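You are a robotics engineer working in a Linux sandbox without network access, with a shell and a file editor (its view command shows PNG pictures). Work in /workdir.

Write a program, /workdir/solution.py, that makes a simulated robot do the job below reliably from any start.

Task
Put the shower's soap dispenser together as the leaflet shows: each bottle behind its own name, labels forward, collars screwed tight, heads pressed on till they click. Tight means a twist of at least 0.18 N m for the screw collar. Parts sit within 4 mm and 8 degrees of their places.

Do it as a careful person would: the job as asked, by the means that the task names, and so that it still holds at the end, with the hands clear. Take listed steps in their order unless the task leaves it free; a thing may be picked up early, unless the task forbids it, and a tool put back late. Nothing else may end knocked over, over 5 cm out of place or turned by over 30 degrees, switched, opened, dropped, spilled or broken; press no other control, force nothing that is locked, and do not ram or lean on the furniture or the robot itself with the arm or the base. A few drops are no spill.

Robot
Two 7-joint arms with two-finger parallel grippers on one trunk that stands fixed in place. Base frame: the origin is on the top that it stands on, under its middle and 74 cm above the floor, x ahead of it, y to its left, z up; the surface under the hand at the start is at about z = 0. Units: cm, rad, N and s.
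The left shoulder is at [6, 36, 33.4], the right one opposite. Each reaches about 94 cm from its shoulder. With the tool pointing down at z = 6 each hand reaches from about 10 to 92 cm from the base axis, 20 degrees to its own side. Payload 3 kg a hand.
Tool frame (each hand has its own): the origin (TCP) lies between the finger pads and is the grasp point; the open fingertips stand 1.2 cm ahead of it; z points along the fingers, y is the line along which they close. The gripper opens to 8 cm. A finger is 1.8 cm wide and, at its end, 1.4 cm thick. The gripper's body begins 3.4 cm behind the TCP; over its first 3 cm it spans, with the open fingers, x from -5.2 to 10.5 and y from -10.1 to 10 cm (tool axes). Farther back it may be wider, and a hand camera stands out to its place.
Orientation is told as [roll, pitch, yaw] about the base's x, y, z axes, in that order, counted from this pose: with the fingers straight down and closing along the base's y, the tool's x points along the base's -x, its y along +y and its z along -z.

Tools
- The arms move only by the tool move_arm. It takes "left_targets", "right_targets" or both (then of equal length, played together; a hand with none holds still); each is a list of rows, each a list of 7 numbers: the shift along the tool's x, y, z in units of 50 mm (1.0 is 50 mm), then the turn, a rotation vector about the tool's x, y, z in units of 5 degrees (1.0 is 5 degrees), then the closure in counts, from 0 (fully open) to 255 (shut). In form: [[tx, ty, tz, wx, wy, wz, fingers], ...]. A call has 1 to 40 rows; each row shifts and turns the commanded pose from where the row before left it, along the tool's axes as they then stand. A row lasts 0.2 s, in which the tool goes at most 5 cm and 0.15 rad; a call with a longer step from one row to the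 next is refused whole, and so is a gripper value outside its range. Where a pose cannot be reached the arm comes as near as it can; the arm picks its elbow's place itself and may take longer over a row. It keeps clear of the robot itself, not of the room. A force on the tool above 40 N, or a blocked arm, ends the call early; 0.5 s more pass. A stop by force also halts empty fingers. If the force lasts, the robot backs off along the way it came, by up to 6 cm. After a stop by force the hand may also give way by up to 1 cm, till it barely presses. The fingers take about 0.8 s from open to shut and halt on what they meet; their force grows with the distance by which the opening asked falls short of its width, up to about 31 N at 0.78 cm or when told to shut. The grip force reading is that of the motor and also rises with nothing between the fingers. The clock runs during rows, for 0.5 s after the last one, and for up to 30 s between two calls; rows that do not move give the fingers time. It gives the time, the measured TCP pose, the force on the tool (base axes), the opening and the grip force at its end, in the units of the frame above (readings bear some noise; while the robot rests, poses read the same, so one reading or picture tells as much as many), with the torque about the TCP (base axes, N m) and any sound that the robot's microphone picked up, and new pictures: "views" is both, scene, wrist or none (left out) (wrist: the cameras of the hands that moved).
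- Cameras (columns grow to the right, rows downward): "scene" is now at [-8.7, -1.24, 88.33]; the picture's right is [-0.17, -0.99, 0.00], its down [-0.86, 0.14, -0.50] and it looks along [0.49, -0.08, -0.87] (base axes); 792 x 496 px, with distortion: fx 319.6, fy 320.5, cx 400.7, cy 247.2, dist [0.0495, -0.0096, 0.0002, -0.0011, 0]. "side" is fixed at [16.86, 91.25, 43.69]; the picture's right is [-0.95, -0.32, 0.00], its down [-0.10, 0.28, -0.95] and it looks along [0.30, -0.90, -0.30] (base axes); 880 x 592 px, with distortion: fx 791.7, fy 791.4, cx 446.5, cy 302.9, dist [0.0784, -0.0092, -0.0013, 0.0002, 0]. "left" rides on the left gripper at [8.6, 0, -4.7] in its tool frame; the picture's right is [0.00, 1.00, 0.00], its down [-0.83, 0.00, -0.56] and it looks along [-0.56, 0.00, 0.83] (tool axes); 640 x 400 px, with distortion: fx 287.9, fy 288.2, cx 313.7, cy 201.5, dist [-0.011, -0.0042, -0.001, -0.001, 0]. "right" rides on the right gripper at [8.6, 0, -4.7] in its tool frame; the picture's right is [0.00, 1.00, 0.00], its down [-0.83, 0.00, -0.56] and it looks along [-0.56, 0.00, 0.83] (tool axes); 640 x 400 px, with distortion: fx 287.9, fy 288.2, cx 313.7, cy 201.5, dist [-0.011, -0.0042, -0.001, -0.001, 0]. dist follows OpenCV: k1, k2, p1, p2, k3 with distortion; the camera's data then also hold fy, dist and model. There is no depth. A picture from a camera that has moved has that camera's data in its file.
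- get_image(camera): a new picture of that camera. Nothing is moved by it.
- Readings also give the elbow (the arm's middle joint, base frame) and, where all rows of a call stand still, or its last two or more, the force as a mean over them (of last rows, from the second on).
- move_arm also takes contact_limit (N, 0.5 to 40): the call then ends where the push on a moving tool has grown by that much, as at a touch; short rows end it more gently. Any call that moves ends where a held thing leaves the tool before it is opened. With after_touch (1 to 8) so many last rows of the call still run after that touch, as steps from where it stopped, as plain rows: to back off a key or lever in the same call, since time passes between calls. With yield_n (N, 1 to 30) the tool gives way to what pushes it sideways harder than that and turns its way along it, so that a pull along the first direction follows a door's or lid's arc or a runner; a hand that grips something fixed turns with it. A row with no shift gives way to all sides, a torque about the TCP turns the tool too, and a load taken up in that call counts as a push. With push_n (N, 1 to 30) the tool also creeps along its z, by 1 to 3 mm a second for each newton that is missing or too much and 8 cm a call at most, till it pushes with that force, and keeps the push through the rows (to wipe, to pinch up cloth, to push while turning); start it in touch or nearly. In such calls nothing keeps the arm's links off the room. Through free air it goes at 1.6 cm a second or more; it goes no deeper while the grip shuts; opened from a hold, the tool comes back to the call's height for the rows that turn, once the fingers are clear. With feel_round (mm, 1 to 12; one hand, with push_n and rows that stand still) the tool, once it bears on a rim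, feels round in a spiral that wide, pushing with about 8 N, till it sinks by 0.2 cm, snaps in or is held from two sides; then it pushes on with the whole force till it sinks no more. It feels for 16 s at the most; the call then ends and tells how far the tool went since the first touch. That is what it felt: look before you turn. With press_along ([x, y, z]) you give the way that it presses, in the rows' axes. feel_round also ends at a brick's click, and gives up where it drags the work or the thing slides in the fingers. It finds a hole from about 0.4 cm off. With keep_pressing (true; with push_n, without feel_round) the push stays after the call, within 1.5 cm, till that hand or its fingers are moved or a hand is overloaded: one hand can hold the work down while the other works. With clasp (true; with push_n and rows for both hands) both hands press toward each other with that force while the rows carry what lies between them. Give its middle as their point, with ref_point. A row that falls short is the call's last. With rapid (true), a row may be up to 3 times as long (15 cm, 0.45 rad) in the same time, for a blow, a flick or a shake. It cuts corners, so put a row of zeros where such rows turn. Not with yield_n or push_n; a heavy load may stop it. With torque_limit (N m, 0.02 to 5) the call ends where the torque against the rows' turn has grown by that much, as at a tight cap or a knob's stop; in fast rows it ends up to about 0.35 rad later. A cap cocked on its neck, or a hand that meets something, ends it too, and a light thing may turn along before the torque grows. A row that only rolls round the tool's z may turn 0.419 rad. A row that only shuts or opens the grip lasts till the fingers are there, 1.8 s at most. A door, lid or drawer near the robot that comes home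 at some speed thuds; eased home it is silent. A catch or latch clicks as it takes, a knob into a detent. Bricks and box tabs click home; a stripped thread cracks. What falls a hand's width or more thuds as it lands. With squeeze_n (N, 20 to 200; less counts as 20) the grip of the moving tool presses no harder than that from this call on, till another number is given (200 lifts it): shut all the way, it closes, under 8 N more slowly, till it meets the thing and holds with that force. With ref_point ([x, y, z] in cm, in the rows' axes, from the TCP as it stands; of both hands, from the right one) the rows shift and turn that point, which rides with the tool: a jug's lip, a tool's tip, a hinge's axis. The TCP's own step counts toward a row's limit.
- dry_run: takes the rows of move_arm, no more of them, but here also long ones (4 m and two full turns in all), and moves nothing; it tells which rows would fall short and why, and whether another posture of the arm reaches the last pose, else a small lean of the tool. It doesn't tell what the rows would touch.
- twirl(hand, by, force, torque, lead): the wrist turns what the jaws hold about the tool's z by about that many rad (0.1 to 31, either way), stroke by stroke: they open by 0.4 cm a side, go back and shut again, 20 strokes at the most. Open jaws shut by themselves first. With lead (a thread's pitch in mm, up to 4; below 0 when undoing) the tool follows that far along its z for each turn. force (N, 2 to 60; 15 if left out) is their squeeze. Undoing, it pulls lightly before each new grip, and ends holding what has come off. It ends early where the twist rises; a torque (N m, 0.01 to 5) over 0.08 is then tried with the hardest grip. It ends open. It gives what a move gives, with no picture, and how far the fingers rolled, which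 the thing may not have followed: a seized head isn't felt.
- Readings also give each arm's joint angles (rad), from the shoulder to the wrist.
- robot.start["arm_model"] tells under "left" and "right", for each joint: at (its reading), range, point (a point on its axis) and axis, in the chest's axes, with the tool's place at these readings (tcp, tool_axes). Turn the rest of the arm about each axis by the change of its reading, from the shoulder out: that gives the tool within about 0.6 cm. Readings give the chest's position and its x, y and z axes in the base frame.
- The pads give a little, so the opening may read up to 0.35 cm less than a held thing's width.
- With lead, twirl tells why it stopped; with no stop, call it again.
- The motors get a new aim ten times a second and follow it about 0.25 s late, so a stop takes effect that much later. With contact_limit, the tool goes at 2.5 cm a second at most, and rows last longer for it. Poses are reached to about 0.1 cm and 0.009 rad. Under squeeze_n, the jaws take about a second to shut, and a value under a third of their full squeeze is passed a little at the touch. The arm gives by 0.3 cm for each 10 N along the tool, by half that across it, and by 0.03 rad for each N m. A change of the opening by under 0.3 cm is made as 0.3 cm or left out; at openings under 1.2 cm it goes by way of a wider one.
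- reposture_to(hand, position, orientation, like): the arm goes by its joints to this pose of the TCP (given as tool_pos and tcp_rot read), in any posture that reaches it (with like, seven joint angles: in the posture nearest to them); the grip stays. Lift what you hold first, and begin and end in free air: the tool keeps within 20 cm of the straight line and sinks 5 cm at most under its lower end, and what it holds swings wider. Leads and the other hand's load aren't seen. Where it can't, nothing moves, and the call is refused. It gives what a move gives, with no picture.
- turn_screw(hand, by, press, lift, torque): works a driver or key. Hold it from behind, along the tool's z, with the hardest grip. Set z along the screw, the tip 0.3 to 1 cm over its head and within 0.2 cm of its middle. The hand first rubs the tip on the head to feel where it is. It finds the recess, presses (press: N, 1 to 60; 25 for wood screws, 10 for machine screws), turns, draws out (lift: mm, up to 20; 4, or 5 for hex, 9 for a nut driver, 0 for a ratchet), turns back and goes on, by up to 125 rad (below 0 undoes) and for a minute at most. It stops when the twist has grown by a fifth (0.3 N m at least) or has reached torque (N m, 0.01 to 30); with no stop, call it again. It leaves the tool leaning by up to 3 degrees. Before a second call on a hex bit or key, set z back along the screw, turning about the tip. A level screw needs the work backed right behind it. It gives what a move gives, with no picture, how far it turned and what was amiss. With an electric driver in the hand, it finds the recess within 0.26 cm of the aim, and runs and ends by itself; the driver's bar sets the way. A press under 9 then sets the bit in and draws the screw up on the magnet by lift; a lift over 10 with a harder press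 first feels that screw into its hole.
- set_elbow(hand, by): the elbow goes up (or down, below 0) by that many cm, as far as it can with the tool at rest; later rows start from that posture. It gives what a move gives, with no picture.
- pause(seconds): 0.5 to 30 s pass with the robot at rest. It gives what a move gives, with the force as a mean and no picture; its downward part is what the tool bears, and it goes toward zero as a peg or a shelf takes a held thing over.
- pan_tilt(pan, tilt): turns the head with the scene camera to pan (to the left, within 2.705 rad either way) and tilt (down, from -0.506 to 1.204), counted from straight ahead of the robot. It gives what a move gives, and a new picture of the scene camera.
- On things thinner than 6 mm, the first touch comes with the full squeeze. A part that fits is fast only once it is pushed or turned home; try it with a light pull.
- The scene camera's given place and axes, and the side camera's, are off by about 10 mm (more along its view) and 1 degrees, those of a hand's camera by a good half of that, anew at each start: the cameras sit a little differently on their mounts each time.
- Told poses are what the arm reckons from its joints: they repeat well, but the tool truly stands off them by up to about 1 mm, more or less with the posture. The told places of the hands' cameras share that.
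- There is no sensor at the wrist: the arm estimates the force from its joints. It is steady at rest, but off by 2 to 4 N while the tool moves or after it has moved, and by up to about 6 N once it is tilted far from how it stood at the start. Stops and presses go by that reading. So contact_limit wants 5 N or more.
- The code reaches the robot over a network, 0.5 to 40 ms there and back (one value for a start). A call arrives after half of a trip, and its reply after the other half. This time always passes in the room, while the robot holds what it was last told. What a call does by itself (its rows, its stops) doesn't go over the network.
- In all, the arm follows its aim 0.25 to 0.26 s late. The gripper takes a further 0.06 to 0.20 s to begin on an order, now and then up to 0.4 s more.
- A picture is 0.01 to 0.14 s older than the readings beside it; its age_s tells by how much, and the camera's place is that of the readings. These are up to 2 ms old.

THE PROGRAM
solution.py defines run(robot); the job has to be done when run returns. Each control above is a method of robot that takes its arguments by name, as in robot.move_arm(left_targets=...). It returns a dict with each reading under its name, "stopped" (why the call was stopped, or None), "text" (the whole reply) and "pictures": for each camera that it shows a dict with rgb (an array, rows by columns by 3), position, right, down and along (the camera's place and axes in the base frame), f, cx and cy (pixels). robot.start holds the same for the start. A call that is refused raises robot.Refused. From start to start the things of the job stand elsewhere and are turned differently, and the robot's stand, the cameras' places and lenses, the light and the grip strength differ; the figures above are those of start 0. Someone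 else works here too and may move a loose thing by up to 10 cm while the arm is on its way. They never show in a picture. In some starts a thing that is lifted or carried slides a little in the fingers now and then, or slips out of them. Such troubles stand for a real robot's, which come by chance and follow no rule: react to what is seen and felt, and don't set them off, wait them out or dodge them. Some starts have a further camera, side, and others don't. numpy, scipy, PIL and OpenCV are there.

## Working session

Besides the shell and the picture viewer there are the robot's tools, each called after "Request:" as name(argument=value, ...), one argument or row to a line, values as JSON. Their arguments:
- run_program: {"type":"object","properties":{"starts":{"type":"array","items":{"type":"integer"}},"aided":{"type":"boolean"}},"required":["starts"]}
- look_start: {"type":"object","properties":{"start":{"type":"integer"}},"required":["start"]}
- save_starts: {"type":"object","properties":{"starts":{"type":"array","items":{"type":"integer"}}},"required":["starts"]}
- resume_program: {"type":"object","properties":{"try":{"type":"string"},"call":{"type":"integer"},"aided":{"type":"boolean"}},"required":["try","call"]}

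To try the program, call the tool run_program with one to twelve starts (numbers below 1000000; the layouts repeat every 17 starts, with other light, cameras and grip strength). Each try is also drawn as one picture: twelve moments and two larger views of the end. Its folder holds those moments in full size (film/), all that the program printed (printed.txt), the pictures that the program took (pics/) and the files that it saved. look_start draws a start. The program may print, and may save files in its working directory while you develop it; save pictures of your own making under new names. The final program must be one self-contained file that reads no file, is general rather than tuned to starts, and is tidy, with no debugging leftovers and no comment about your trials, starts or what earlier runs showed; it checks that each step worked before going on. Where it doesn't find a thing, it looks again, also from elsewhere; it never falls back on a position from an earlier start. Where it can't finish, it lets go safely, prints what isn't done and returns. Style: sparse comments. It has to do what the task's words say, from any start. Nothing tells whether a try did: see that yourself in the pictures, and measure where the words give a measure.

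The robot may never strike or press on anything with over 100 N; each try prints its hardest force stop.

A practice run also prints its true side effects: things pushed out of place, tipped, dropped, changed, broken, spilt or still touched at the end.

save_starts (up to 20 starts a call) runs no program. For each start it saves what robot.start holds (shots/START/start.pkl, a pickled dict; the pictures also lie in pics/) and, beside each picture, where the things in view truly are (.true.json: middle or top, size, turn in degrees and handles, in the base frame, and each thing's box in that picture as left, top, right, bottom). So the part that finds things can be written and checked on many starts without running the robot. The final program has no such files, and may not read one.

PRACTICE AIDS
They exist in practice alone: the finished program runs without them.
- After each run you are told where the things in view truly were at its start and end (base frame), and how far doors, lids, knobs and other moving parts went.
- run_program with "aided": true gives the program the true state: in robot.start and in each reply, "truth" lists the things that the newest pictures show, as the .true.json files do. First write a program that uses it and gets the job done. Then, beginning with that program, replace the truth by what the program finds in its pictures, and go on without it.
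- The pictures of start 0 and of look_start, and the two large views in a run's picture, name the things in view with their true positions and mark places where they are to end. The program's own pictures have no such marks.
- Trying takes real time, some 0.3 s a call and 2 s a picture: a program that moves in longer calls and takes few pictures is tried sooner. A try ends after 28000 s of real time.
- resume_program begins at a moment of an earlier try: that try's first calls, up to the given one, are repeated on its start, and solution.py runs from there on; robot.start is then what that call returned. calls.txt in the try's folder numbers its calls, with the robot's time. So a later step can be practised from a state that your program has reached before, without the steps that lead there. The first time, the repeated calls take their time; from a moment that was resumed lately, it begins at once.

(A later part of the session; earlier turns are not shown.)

```bash
cd /workdir; python3 -c "
import json,pickle
for s in range(17):
    T={}
    st=pickle.load(open(f'shots/{s}/start.pkl','rb'))
    print('---',s,list(st['pictures']), st['head pan, tilt'], st['pictures']['scene']['position'], st['left_tool_pos'],st['right_tool_pos'], st['chest position'], st['chest axes'][0])
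    for c in ['scene','left','right','side']:
        try: d=json.load(open(f'shots/{s}/pics/000_{c}.true.json'))
        except: continue
        for t in d['things']:
            T[(t['name'],tuple(t['centre']))]=t
    for k in sorted(T):
        t=T[k]; print('  ',t['name'],t['centre'],t['size'],t['yaw'],t['tilt'],{a:b for a,b in t.items() if a not in ('name','centre','size','yaw','tilt','box','foot_top_z')} or '')
" | head -330
```

```text
--- 0 ['scene', 'right', 'left', 'side'] [-0.168, 1.049] [-8.7  -1.24 88.33] [56.8, 5.75, 33.59] [43.56, -35.18, 32.69] [0.01, -0.01, 33.4] [1.0, 0.0004, 0.0]
   blue dispenser bottle [46.9, 15.7, 6.1] [5.0, 5.0, 12.2] -105.0 0 
   dip pump [50.5, -36.6, 8.8] [2.3, 2.3, 14.8] -110.0 0 
   dip pump [52.6, -31.0, 8.8] [2.3, 2.3, 14.8] -110.0 0 
   dip pump [54.7, -25.4, 8.8] [2.3, 2.3, 14.8] -110.0 0 
   dispenser caddy [42.0, -4.3, 1.8] [24.0, 13.0, 3.6] -81.0 0 
   drip tray [23.5, -9.1, 1.1] [20.0, 3.8, 2.1] -56.0 0 
   green dispenser bottle [40.4, 29.0, 6.1] [5.0, 5.0, 12.2] 90.0 0 
   leaflet [68.0, 25.6, 13.3] [42.0, 19.3, 26.5] -88.0 0 
   orange dispenser bottle [30.8, 24.3, 6.1] [5.0, 5.0, 12.2] -74.0 0 
   pump head [23.3, -24.6, 1.1] [2.2, 5.2, 2.1] -113.0 0 
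   pump head [25.3, -38.2, 1.1] [2.2, 5.2, 2.1] -62.0 0 
   pump head [34.6, -36.5, 1.1] [2.2, 5.2, 2.1] -100.0 0 
   pump stand [52.6, -31.0, 6.1] [20.0, 8.0, 12.2] -110.0 0 
   screw collar [35.1, -29.9, 1.0] [3.4, 3.4, 1.9] 73.0 0 
   screw collar [35.5, -23.5, 1.0] [3.4, 3.4, 1.9] 98.0 0 
   screw collar [41.5, -40.3, 1.0] [3.4, 3.4, 1.9] 88.0 0 
--- 1 ['scene', 'right', 'left', 'side'] [0.115, 1.072] [-8.82  0.83 88.16] [64.15, 20.38, 31.19] [52.65, -28.56, 37.45] [-0.01, 0.01, 33.4] [1.0, 0.0, 0.0]
   blue dispenser bottle [36.8, 22.7, 6.1] [5.0, 5.0, 12.2] 96.0 0 
   dip pump [48.1, -14.0, 8.8] [2.3, 2.3, 14.8] -62.0 0 
   dip pump [50.9, -19.3, 8.8] [2.3, 2.3, 14.8] -62.0 0 
   dip pump [53.7, -24.7, 8.8] [2.3, 2.3, 14.8] -62.0 0 
   dispenser caddy [58.0, 5.6, 1.8] [24.0, 13.0, 3.6] 179.0 0 
   drip tray [15.8, 4.4, 1.1] [20.0, 3.8, 2.1] 80.0 0 
   green dispenser bottle [26.1, 30.4, 6.1] [5.0, 5.0, 12.2] -93.0 0 
   leaflet [62.1, 39.5, 13.3] [42.0, 19.3, 26.5] -91.0 0 
   orange dispenser bottle [37.2, 37.5, 6.1] [5.0, 5.0, 12.2] -14.0 0 
   pump head [15.5, -11.3, 1.1] [2.2, 5.2, 2.1] -123.0 0 
   pump head [27.6, -10.4, 1.1] [2.2, 5.2, 2.1] -71.0 0 
   pump head [31.4, -4.2, 1.1] [2.2, 5.2, 2.1] -114.0 0 
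   pump stand [50.9, -19.3, 6.1] [20.0, 8.0, 12.2] -62.0 0 
   screw collar [26.9, 2.0, 1.0] [3.4, 3.4, 1.9] 118.0 0 
   screw collar [34.6, -22.7, 1.0] [3.4, 3.4, 1.9] 60.0 0 
   screw collar [37.9, -12.4, 1.0] [3.4, 3.4, 1.9] 99.0 0 
--- 2 ['scene', 'right', 'left', 'side'] [-0.213, 1.066] [-8.9  -1.54 88.21] [48.25, -4.59, 36.25] [36.97, -49.44, 33.58] [-0.0, -0.01, 33.39] [1.0, 0.0004, 0.0]
   blue dispenser bottle [31.5, 11.8, 6.1] [5.0, 5.0, 12.2] 172.0 0 
   dip pump [46.0, -40.2, 8.8] [2.3, 2.3, 14.8] -81.0 0 
   dip pump [47.0, -46.2, 8.8] [2.3, 2.3, 14.8] -81.0 0 
   dip pump [47.9, -52.1, 8.8] [2.3, 2.3, 14.8] -81.0 0 
   dispenser caddy [46.0, -17.8, 1.8] [24.0, 13.0, 3.6] 177.0 0 
   drip tray [19.0, -18.7, 1.1] [20.0, 3.8, 2.1] 26.0 0 
   green dispenser bottle [44.7, 18.5, 6.1] [5.0, 5.0, 12.2] -61.0 0 
   leaflet [62.8, 15.9, 13.3] [42.0, 19.3, 26.5] -100.0 0 
   orange dispenser bottle [27.0, -3.0, 6.1] [5.0, 5.0, 12.2] 32.0 0 
   pump head [22.9, -33.6, 1.1] [2.2, 5.2, 2.1] -64.0 0 
   pump head [25.9, -41.4, 1.1] [2.2, 5.2, 2.1] 91.0 0 
   pump head [33.5, -43.4, 1.1] [2.2, 5.2, 2.1] -72.0 0 
   pump stand [47.0, -46.2, 6.1] [20.0, 8.0, 12.2] -81.0 0 
   screw collar [33.1, -32.2, 1.0] [3.4, 3.4, 1.9] 90.0 0 
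   screw collar [34.0, -49.9, 1.0] [3.4, 3.4, 1.9] 81.0 0 
   screw collar [39.0, -31.5, 1.0] [3.4, 3.4, 1.9] 75.0 0 
--- 3 ['scene', 'right', 'left', 'side'] [-0.065, 1.157] [-9.5  -0.43 87.58] [50.65, 16.96, 37.35] [52.61, -34.9, 37.15] [0.01, -0.01, 33.39] [1.0, 0.0004, 0.0]
   blue dispenser bottle [42.4, 23.7, 6.1] [5.0, 5.0, 12.2] -84.0 0 
   dip pump [41.1, -25.8, 8.8] [2.3, 2.3, 14.8] -90.0 0 
   dip pump [41.1, -19.8, 8.8] [2.3, 2.3, 14.8] -90.0 0 
   dip pump [41.1, -13.8, 8.8] [2.3, 2.3, 14.8] -90.0 0 
   dispenser caddy [44.6, 0.2, 1.8] [24.0, 13.0, 3.6] -9.0 0 
   drip tray [15.7, 8.3, 1.1] [20.0, 3.8, 2.1] -133.0 0 
   green dispenser bottle [38.8, 35.8, 6.1] [5.0, 5.0, 12.2] -146.0 0 
   leaflet [60.3, 35.9, 13.3] [42.0, 19.3, 26.5] -82.0 0 
   orange dispenser bottle [31.1, 25.2, 6.1] [5.0, 5.0, 12.2] -65.0 0 
   pump head [11.7, -18.2, 1.1] [2.2, 5.2, 2.1] -87.0 0 
   pump head [13.5, -13.5, 1.1] [2.2, 5.2, 2.1] -105.0 0 
   pump head [16.8, -4.8, 1.1] [2.2, 5.2, 2.1] -70.0 0 
   pump stand [41.1, -19.8, 6.1] [20.0, 8.0, 12.2] -90.0 0 
   screw collar [26.9, -3.7, 1.0] [3.4, 3.4, 1.9] 87.0 0 
   screw collar [27.0, -11.4, 1.0] [3.4, 3.4, 1.9] 87.0 0 
   screw collar [28.8, -24.9, 1.0] [3.4, 3.4, 1.9] 61.0 0 
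--- 4 ['scene', 'right', 'left', 'side'] [-0.311, 1.009] [-8.65 -2.36 88.64] [55.73, -5.57, 35.54] [43.65, -47.11, 32.73] [-0.02, -0.01, 33.4] [1.0, 0.0004, 0.0]
   blue dispenser bottle [31.9, 5.4, 6.1] [5.0, 5.0, 12.2] -58.0 0 
   dip pump [49.2, -47.8, 8.8] [2.3, 2.3, 14.8] -95.0 0 
   dip pump [49.7, -41.8, 8.8] [2.3, 2.3, 14.8] -95.0 0 
   dip pump [50.2, -35.8, 8.8] [2.3, 2.3, 14.8] -95.0 0 
   dispenser caddy [39.5, -15.0, 1.8] [24.0, 13.0, 3.6] -90.0 0 
   drip tray [25.7, -17.1, 1.1] [20.0, 3.8, 2.1] 86.0 0 
   green dispenser bottle [44.6, 14.6, 6.1] [5.0, 5.0, 12.2] 123.0 0 
   leaflet [64.4, 1.1, 13.3] [42.0, 19.3, 26.5] -100.0 0 
   orange dispenser bottle [36.4, 14.7, 6.1] [5.0, 5.0, 12.2] -99.0 0 
   pump head [21.5, -31.6, 1.1] [2.2, 5.2, 2.1] -119.0 0 
   pump head [26.5, -37.4, 1.1] [2.2, 5.2, 2.1] -73.0 0 
   pump head [26.7, -47.0, 1.1] [2.2, 5.2, 2.1] -93.0 0 
   pump stand [49.7, -41.8, 6.1] [20.0, 8.0, 12.2] -95.0 0 
   screw collar [32.8, -31.9, 1.0] [3.4, 3.4, 1.9] -3.0 0 
   screw collar [38.5, -44.1, 1.0] [3.4, 3.4, 1.9] 94.0 0 
   screw collar [40.7, -37.2, 1.0] [3.4, 3.4, 1.9] 98.0 0 
--- 5 ['scene', 'right', 'left', 'side'] [-0.096, 1.093] [-8.98 -0.68 88.02] [65.6, -2.63, 27.23] [41.0, -53.37, 36.63] [-0.01, -0.0, 33.38] [1.0, 0.0004, 0.0]
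   blue dispenser bottle [33.2, 15.5, 6.1] [5.0, 5.0, 12.2] -134.0 0 
   dip pump [43.0, -35.3, 8.8] [2.3, 2.3, 14.8] -79.0 0 
   dip pump [44.2, -41.2, 8.8] [2.3, 2.3, 14.8] -79.0 0 
   dip pump [45.4, -47.1, 8.8] [2.3, 2.3, 14.8] -79.0 0 
   dispenser caddy [44.9, -17.0, 1.8] [24.0, 13.0, 3.6] -176.0 0 
   drip tray [26.8, -4.5, 1.1] [20.0, 3.8, 2.1] 173.0 0 
   green dispenser bottle [40.4, 25.9, 6.1] [5.0, 5.0, 12.2] -100.0 0 
   leaflet [66.3, 17.6, 13.3] [42.0, 19.3, 26.5] -82.0 0 
   orange dispenser bottle [22.8, 7.3, 6.1] [5.0, 5.0, 12.2] -112.0 0 
   pump head [17.4, -21.5, 1.1] [2.2, 5.2, 2.1] -83.0 0 
   pump head [21.0, -26.6, 1.1] [2.2, 5.2, 2.1] -113.0 0 
   pump head [25.2, -42.7, 1.1] [2.2, 5.2, 2.1] -97.0 0 
   pump stand [44.2, -41.2, 6.1] [20.0, 8.0, 12.2] -79.0 0 
   screw collar [27.1, -18.4, 1.0] [3.4, 3.4, 1.9] 115.0 0 
   screw collar [32.4, -43.1, 1.0] [3.4, 3.4, 1.9] 82.0 0 
   screw collar [34.3, -33.2, 1.0] [3.4, 3.4, 1.9] 106.0 0 
--- 6 ['scene', 'right', 'left', 'side'] [-0.232, 1.03] [-8.65 -1.74 88.48] [61.45, -10.7, 27.84] [30.08, -43.59, 34.03] [0.01, 0.02, 33.41] [1.0, 0.0004, 0.0]
   blue dispenser bottle [33.5, 4.7, 6.1] [5.0, 5.0, 12.2] 173.0 0 
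   dip pump [45.4, -33.4, 8.8] [2.3, 2.3, 14.8] -60.0 0 
   dip pump [48.3, -38.6, 8.8] [2.3, 2.3, 14.8] -60.0 0 
   dip pump [51.3, -43.8, 8.8] [2.3, 2.3, 14.8] -60.0 0 
   dispenser caddy [47.1, -8.7, 1.8] [24.0, 13.0, 3.6] -91.0 0 
   drip tray [27.8, -12.8, 1.1] [20.0, 3.8, 2.1] -115.0 0 
   green dispenser bottle [49.0, 17.8, 6.1] [5.0, 5.0, 12.2] 107.0 0 
   leaflet [69.1, 12.9, 13.3] [42.0, 19.3, 26.5] -93.0 0 
   orange dispenser bottle [27.1, 12.4, 6.1] [5.0, 5.0, 12.2] -88.0 0 
   pump head [22.0, -25.8, 1.1] [2.2, 5.2, 2.1] -87.0 0 
   pump head [25.2, -30.8, 1.1] [2.2, 5.2, 2.1] -63.0 0 
   pump head [26.7, -41.5, 1.1] [2.2, 5.2, 2.1] -105.0 0 
   pump stand [48.3, -38.6, 6.1] [20.0, 8.0, 12.2] -60.0 0 
   screw collar [32.3, -28.5, 1.0] [3.4, 3.4, 1.9] 94.0 0 
   screw collar [33.2, -45.4, 1.0] [3.4, 3.4, 1.9] 109.0 0 
   screw collar [34.9, -36.7, 1.0] [3.4, 3.4, 1.9] 78.0 0 
--- 7 ['scene', 'right', 'left', 'side'] [0.232, 1.103] [-9.22  1.6  87.95] [56.83, 28.64, 37.78] [50.95, -19.35, 38.0] [0.02, 0.01, 33.39] [1.0, 0.0, 0.0]
   blue dispenser bottle [50.7, 33.4, 6.1] [5.0, 5.0, 12.2] -139.0 0 
   dip pump [44.6, -10.3, 8.8] [2.3, 2.3, 14.8] -73.0 0 
   dip pump [46.4, -16.0, 8.8] [2.3, 2.3, 14.8] -73.0 0 
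   dip pump [48.2, -21.8, 8.8] [2.3, 2.3, 14.8] -73.0 0 
   dispenser caddy [39.0, 9.7, 1.8] [24.0, 13.0, 3.6] 127.0 0 
   drip tray [18.8, 11.5, 1.1] [20.0, 3.8, 2.1] -84.0 0 
   green dispenser bottle [49.6, 43.1, 6.1] [5.0, 5.0, 12.2] -100.0 0 
   leaflet [67.7, 39.1, 13.3] [42.0, 19.3, 26.5] -94.0 0 
   orange dispenser bottle [26.0, 28.9, 6.1] [5.0, 5.0, 12.2] -138.0 0 
   pump head [13.7, -9.3, 1.1] [2.2, 5.2, 2.1] -61.0 0 
   pump head [15.9, -3.2, 1.1] [2.2, 5.2, 2.1] -90.0 0 
   pump head [28.5, -15.5, 1.1] [2.2, 5.2, 2.1] -61.0 0 
   pump stand [46.4, -16.0, 6.1] [20.0, 8.0, 12.2] -73.0 0 
   screw collar [34.2, -24.6, 1.0] [3.4, 3.4, 1.9] 28.0 0 
   screw collar [35.0, -8.0, 1.0] [3.4, 3.4, 1.9] 85.0 0 
   screw collar [35.6, -15.8, 1.0] [3.4, 3.4, 1.9] -38.0 0 
--- 8 ['scene', 'right', 'left', 'side'] [0.309, 0.979] [-8.44  2.41 88.88] [62.55, 17.58, 33.48] [49.45, -35.2, 30.27] [-0.01, -0.01, 33.41] [1.0, 0.0004, 0.0]
   blue dispenser bottle [45.7, 26.0, 6.1] [5.0, 5.0, 12.2] -15.0 0 
   dip pump [50.2, -23.1, 8.8] [2.3, 2.3, 14.8] -73.0 0 
   dip pump [51.9, -28.8, 8.8] [2.3, 2.3, 14.8] -73.0 0 
   dip pump [53.7, -34.6, 8.8] [2.3, 2.3, 14.8] -73.0 0 
   dispenser caddy [40.5, 0.8, 1.8] [24.0, 13.0, 3.6] -65.0 0 
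   drip tray [18.3, 12.4, 1.1] [20.0, 3.8, 2.1] -95.0 0 
   green dispenser bottle [37.8, 20.5, 6.1] [5.0, 5.0, 12.2] -85.0 0 
   leaflet [65.5, 33.4, 13.3] [42.0, 19.3, 26.5] -87.0 0 
   orange dispenser bottle [32.5, 30.1, 6.1] [5.0, 5.0, 12.2] -102.0 0 
   pump head [16.6, -11.4, 1.1] [2.2, 5.2, 2.1] -126.0 0 
   pump head [24.1, -29.4, 1.1] [2.2, 5.2, 2.1] -109.0 0 
   pump head [24.2, -23.4, 1.1] [2.2, 5.2, 2.1] -72.0 0 
   pump stand [51.9, -28.8, 6.1] [20.0, 8.0, 12.2] -73.0 0 
   screw collar [33.3, -28.7, 1.0] [3.4, 3.4, 1.9] 104.0 0 
   screw collar [35.5, -21.2, 1.0] [3.4, 3.4, 1.9] 101.0 0 
   screw collar [40.1, -31.5, 1.0] [3.4, 3.4, 1.9] 82.0 0 
--- 9 ['scene', 'right', 'left', 'side'] [0.005, 1.068] [-8.74e+00  5.00e-02  8.82e+01] [52.12, 23.46, 28.84] [62.62, -25.02, 31.34] [-0.02, 0.0, 33.4] [1.0, 0.0, 0.0]
   blue dispenser bottle [47.9, 22.4, 6.1] [5.0, 5.0, 12.2] 172.0 0 
   dip pump [44.5, -11.7, 8.8] [2.3, 2.3, 14.8] -80.0 0 
   dip pump [45.5, -17.6, 8.8] [2.3, 2.3, 14.8] -80.0 0 
   dip pump [46.5, -23.5, 8.8] [2.3, 2.3, 14.8] -80.0 0 
   dispenser caddy [54.9, 3.4, 1.8] [24.0, 13.0, 3.6] -6.0 0 
   drip tray [29.6, 15.7, 1.1] [20.0, 3.8, 2.1] -67.0 0 
   green dispenser bottle [44.2, 40.9, 6.1] [5.0, 5.0, 12.2] 52.0 0 
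   leaflet [65.3, 40.7, 13.3] [42.0, 19.3, 26.5] -85.0 0 
   orange dispenser bottle [25.7, 30.1, 6.1] [5.0, 5.0, 12.2] -99.0 0 
   pump head [16.3, -21.3, 1.1] [2.2, 5.2, 2.1] 54.0 0 
   pump head [20.6, -12.6, 1.1] [2.2, 5.2, 2.1] 168.0 0 
   pump head [25.7, -1.4, 1.1] [2.2, 5.2, 2.1] -56.0 0 
   pump stand [45.5, -17.6, 6.1] [20.0, 8.0, 12.2] -80.0 0 
   screw collar [35.1, -13.0, 1.0] [3.4, 3.4, 1.9] 72.0 0 
   screw collar [35.3, -2.8, 1.0] [3.4, 3.4, 1.9] 98.0 0 
   screw collar [35.4, -24.9, 1.0] [3.4, 3.4, 1.9] 55.0 0 
--- 10 ['scene', 'right', 'left', 'side'] [-0.173, 1.087] [-9.01 -1.22 88.06] [55.56, 7.26, 33.21] [50.0, -41.7, 36.93] [-0.02, 0.01, 33.39] [1.0, 0.0004, 0.0]
   blue dispenser bottle [30.6, 13.9, 6.1] [5.0, 5.0, 12.2] 126.0 0 
   dip pump [50.7, -23.6, 8.8] [2.3, 2.3, 14.8] -88.0 0 
   dip pump [51.0, -29.6, 8.8] [2.3, 2.3, 14.8] -88.0 0 
   dip pump [51.2, -35.6, 8.8] [2.3, 2.3, 14.8] -88.0 0 
   dispenser caddy [39.7, 1.5, 1.8] [24.0, 13.0, 3.6] -175.0 0 
   drip tray [28.0, -14.5, 1.1] [20.0, 3.8, 2.1] 179.0 0 
   green dispenser bottle [39.6, 24.1, 6.1] [5.0, 5.0, 12.2] -122.0 0 
   leaflet [67.5, 19.6, 13.3] [42.0, 19.3, 26.5] -100.0 0 
   orange dispenser bottle [17.8, 8.1, 6.1] [5.0, 5.0, 12.2] -138.0 0 
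   pump head [13.4, -24.0, 1.1] [2.2, 5.2, 2.1] -76.0 0 
   pump head [20.7, -24.0, 1.1] [2.2, 5.2, 2.1] -62.0 0 
   pump head [26.1, -38.8, 1.1] [2.2, 5.2, 2.1] -89.0 0 
   pump stand [51.0, -29.6, 6.1] [20.0, 8.0, 12.2] -88.0 0 
   screw collar [31.6, -25.5, 1.0] [3.4, 3.4, 1.9] -95.0 0 
   screw collar [34.0, -36.4, 1.0] [3.4, 3.4, 1.9] 121.0 0 
   screw collar [40.4, -26.0, 1.0] [3.4, 3.4, 1.9] -82.0 0 
--- 11 ['scene', 'right', 'left', 'side'] [-0.297, 1.063] [-9.03 -2.14 88.22] [55.78, -4.78, 29.18] [47.87, -43.75, 30.72] [-0.0, 0.01, 33.41] [1.0, 0.0004, 0.0]
   blue dispenser bottle [51.2, -1.4, 6.1] [5.0, 5.0, 12.2] -60.0 0 
   dip pump [47.0, -43.3, 8.8] [2.3, 2.3, 14.8] -93.0 0 
   dip pump [47.2, -37.3, 8.8] [2.3, 2.3, 14.8] -93.0 0 
   dip pump [47.5, -31.3, 8.8] [2.3, 2.3, 14.8] -93.0 0 
   dispenser caddy [58.9, -14.2, 1.8] [24.0, 13.0, 3.6] 179.0 0 
   drip tray [24.0, -9.6, 1.1] [20.0, 3.8, 2.1] -127.0 0 
   green dispenser bottle [44.9, 18.8, 6.1] [5.0, 5.0, 12.2] -10.0 0 
   leaflet [62.1, 25.7, 13.3] [42.0, 19.3, 26.5] -86.0 0 
   orange dispenser bottle [33.2, 7.7, 6.1] [5.0, 5.0, 12.2] -35.0 0 
   pump head [12.9, -23.1, 1.1] [2.2, 5.2, 2.1] -115.0 0 
   pump head [20.3, -23.3, 1.1] [2.2, 5.2, 2.1] -117.0 0 
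   pump head [23.2, -39.6, 1.1] [2.2, 5.2, 2.1] -150.0 0 
   pump stand [47.2, -37.3, 6.1] [20.0, 8.0, 12.2] -93.0 0 
   screw collar [33.4, -25.5, 1.0] [3.4, 3.4, 1.9] 102.0 0 
   screw collar [37.9, -35.3, 1.0] [3.4, 3.4, 1.9] 167.0 0 
   screw collar [39.0, -44.6, 1.0] [3.4, 3.4, 1.9] 91.0 0 
--- 12 ['scene', 'right', 'left', 'side'] [0.267, 1.145] [-9.61  1.75 87.67] [50.98, 20.43, 30.82] [55.98, -13.86, 38.17] [-0.0, -0.01, 33.38] [1.0, 0.0, 0.0]
   blue dispenser bottle [32.9, 35.0, 6.1] [5.0, 5.0, 12.2] 178.0 0 
   dip pump [51.8, -6.1, 8.8] [2.3, 2.3, 14.8] -80.0 0 
   dip pump [52.9, -12.0, 8.8] [2.3, 2.3, 14.8] -80.0 0 
   dip pump [54.0, -17.9, 8.8] [2.3, 2.3, 14.8] -80.0 0 
   dispenser caddy [33.4, 7.7, 1.8] [24.0, 13.0, 3.6] 178.0 0 
   drip tray [14.8, -17.4, 1.1] [20.0, 3.8, 2.1] -69.0 0 
   green dispenser bottle [45.5, 39.9, 6.1] [5.0, 5.0, 12.2] -152.0 0 
   leaflet [67.7, 26.4, 13.3] [42.0, 19.3, 26.5] -86.0 0 
   orange dispenser bottle [20.5, 33.0, 6.1] [5.0, 5.0, 12.2] 77.0 0 
   pump head [27.0, -12.6, 1.1] [2.2, 5.2, 2.1] -63.0 0 
   pump head [28.8, -5.8, 1.1] [2.2, 5.2, 2.1] -90.0 0 
   pump head [31.3, -26.3, 1.1] [2.2, 5.2, 2.1] -114.0 0 
   pump stand [52.9, -12.0, 6.1] [20.0, 8.0, 12.2] -80.0 0 
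   screw collar [36.2, -14.4, 1.0] [3.4, 3.4, 1.9] 62.0 0 
   screw collar [37.8, -7.6, 1.0] [3.4, 3.4, 1.9] -172.0 0 
   screw collar [43.1, -23.4, 1.0] [3.4, 3.4, 1.9] 128.0 0 
--- 13 ['scene', 'right', 'left', 'side'] [-0.094, 1.054] [-8.66 -0.7  88.31] [55.66, 7.19, 29.96] [52.97, -39.82, 32.21] [-0.0, -0.01, 33.41] [1.0, 0.0004, 0.0]
   blue dispenser bottle [40.2, 17.2, 6.1] [5.0, 5.0, 12.2] -43.0 0 
   dip pump [51.1, -24.7, 8.8] [2.3, 2.3, 14.8] -85.0 0 
   dip pump [51.6, -30.7, 8.8] [2.3, 2.3, 14.8] -85.0 0 
   dip pump [52.2, -36.7, 8.8] [2.3, 2.3, 14.8] -85.0 0 
   dispenser caddy [32.4, -1.8, 1.8] [24.0, 13.0, 3.6] 124.0 0 
   drip tray [50.7, -5.2, 1.1] [20.0, 3.8, 2.1] -88.0 0 
   green dispenser bottle [30.0, 30.4, 6.1] [5.0, 5.0, 12.2] -71.0 0 
   leaflet [65.8, 21.6, 13.3] [42.0, 19.3, 26.5] -86.0 0 
   orange dispenser bottle [30.7, 18.1, 6.1] [5.0, 5.0, 12.2] -126.0 0 
   pump head [20.5, -29.7, 1.1] [2.2, 5.2, 2.1] -91.0 0 
   pump head [23.3, -35.6, 1.1] [2.2, 5.2, 2.1] -67.0 0 
   pump head [26.8, -25.1, 1.1] [2.2, 5.2, 2.1] -106.0 0 
   pump stand [51.6, -30.7, 6.1] [20.0, 8.0, 12.2] -85.0 0 
   screw collar [35.4, -22.1, 1.0] [3.4, 3.4, 1.9] 118.0 0 
   screw collar [36.8, -31.8, 1.0] [3.4, 3.4, 1.9] -73.0 0 
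   screw collar [42.7, -26.0, 1.0] [3.4, 3.4, 1.9] 80.0 0 
--- 14 ['scene', 'right', 'left', 'side'] [-0.073, 1.117] [-9.17 -0.51 87.85] [47.88, 8.1, 35.43] [55.37, -34.47, 35.28] [0.01, 0.01, 33.39] [1.0, 0.0, 0.0]
   blue dispenser bottle [42.9, 26.4, 6.1] [5.0, 5.0, 12.2] 78.0 0 
   dip pump [45.7, -36.9, 8.8] [2.3, 2.3, 14.8] -92.0 0 
   dip pump [45.9, -30.9, 8.8] [2.3, 2.3, 14.8] -92.0 0 
   dip pump [46.1, -24.9, 8.8] [2.3, 2.3, 14.8] -92.0 0 
   dispenser caddy [41.4, 2.1, 1.8] [24.0, 13.0, 3.6] -80.0 0 
   drip tray [23.5, -3.1, 1.1] [20.0, 3.8, 2.1] 87.0 0 
   green dispenser bottle [53.2, 29.1, 6.1] [5.0, 5.0, 12.2] -2.0 0 
   leaflet [69.6, 26.4, 13.3] [42.0, 19.3, 26.5] -88.0 0 
   orange dispenser bottle [21.2, 15.0, 6.1] [5.0, 5.0, 12.2] -134.0 0 
   pump head [12.4, -14.9, 1.1] [2.2, 5.2, 2.1] -70.0 0 
   pump head [14.6, -23.1, 1.1] [2.2, 5.2, 2.1] -126.0 0 
   pump head [14.9, -6.7, 1.1] [2.2, 5.2, 2.1] -71.0 0 
   pump stand [45.9, -30.9, 6.1] [20.0, 8.0, 12.2] -92.0 0 
   screw collar [31.6, -25.5, 1.0] [3.4, 3.4, 1.9] 78.0 0 
   screw collar [32.7, -15.0, 1.0] [3.4, 3.4, 1.9] 62.0 0 
   screw collar [34.8, -35.2, 1.0] [3.4, 3.4, 1.9] 78.0 0 
--- 15 ['scene', 'right', 'left', 'side'] [0.37, 1.176] [-10.09   2.3   87.46] [56.47, 26.47, 31.43] [50.11, -19.45, 33.62] [-0.01, -0.01, 33.4] [1.0, 0.0, 0.0]
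   blue dispenser bottle [37.5, 33.5, 6.1] [5.0, 5.0, 12.2] 116.0 0 
   dip pump [40.0, -20.2, 8.8] [2.3, 2.3, 14.8] -106.0 0 
   dip pump [41.6, -14.5, 8.8] [2.3, 2.3, 14.8] -106.0 0 
   dip pump [43.3, -8.7, 8.8] [2.3, 2.3, 14.8] -106.0 0 
   dispenser caddy [30.6, 11.7, 1.8] [24.0, 13.0, 3.6] 110.0 0 
   drip tray [14.7, 10.9, 1.1] [20.0, 3.8, 2.1] -84.0 0 
   green dispenser bottle [23.0, 45.1, 6.1] [5.0, 5.0, 12.2] 46.0 0 
   leaflet [58.8, 26.4, 13.3] [42.0, 19.3, 26.5] -94.0 0 
   orange dispenser bottle [26.5, 31.5, 6.1] [5.0, 5.0, 12.2] -105.0 0 
   pump head [4.6, -11.3, 1.1] [2.2, 5.2, 2.1] -86.0 0 
   pump head [8.5, -22.1, 1.1] [2.2, 5.2, 2.1] -119.0 0 
   pump head [24.3, -5.1, 1.1] [2.2, 5.2, 2.1] -87.0 0 
   pump stand [41.6, -14.5, 6.1] [20.0, 8.0, 12.2] -106.0 0 
   screw collar [27.2, -24.8, 1.0] [3.4, 3.4, 1.9] 90.0 0 
   screw collar [29.5, -12.5, 1.0] [3.4, 3.4, 1.9] 95.0 0 
   screw collar [30.4, -19.2, 1.0] [3.4, 3.4, 1.9] 67.0 0 
--- 16 ['scene', 'right', 'left', 'side'] [0.084, 1.08] [-8.87  0.6  88.12] [61.18, 9.55, 34.14] [53.28, -39.05, 36.62] [0.0, 0.0, 33.39] [1.0, 0.0004, 0.0]
   blue dispenser bottle [37.2, 21.3, 6.1] [5.0, 5.0, 12.2] -162.0 0 
   dip pump [53.4, -20.7, 8.8] [2.3, 2.3, 14.8] -88.0 0 
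   dip pump [53.6, -26.7, 8.8] [2.3, 2.3, 14.8] -88.0 0 
   dip pump [53.8, -32.7, 8.8] [2.3, 2.3, 14.8] -88.0 0 
   dispenser caddy [38.4, 0.9, 1.8] [24.0, 13.0, 3.6] 83.0 0 
   drip tray [24.6, -3.9, 1.1] [20.0, 3.8, 2.1] -104.0 0 
   green dispenser bottle [41.8, 31.8, 6.1] [5.0, 5.0, 12.2] -110.0 0 
   leaflet [66.7, 30.4, 13.3] [42.0, 19.3, 26.5] -92.0 0 
   orange dispenser bottle [24.6, 12.4, 6.1] [5.0, 5.0, 12.2] -133.0 0 
   pump head [13.2, -24.7, 1.1] [2.2, 5.2, 2.1] -65.0 0 
   pump head [27.5, -18.1, 1.1] [2.2, 5.2, 2.1] -105.0 0 
   pump head [29.6, -26.4, 1.1] [2.2, 5.2, 2.1] -136.0 0 
   pump stand [53.6, -26.7, 6.1] [20.0, 8.0, 12.2] -88.0 0 
   screw collar [34.1, -19.0, 1.0] [3.4, 3.4, 1.9] 100.0 0 
   screw collar [40.4, -17.4, 1.0] [3.4, 3.4, 1.9] 96.0 0 
   screw collar [42.8, -23.2, 1.0] [3.4, 3.4, 1.9] 67.0 0 
```

View /workdir/runs/002_start1/pics/000_scene.png

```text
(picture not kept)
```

View /workdir/runs/002_start1/pics/000_side.png

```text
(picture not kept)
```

```bash
cd /workdir; mkdir -p v; python3 -c "
import cv2,numpy as np
for k,rng in enumerate([range(0,6),range(6,12),range(12,17)]):
    ims=[cv2.imread(f'shots/{s}/pics/000_scene.png') for s in rng]
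    while len(ims)<6: ims.append(ims[0]*0)
    cv2.imwrite(f'v/sc{k}.png',np.vstack([np.hstack(ims[i:i+2]) for i in (0,2,4)]))
im=cv2.imread('shots/0/pics/000_side.png')
cv2.imwrite('v/a.png',cv2.resize(im[190:592,0:360],None,fx=3,fy=3,interpolation=cv2.INTER_CUBIC))
"
```

```text
(no output)
```

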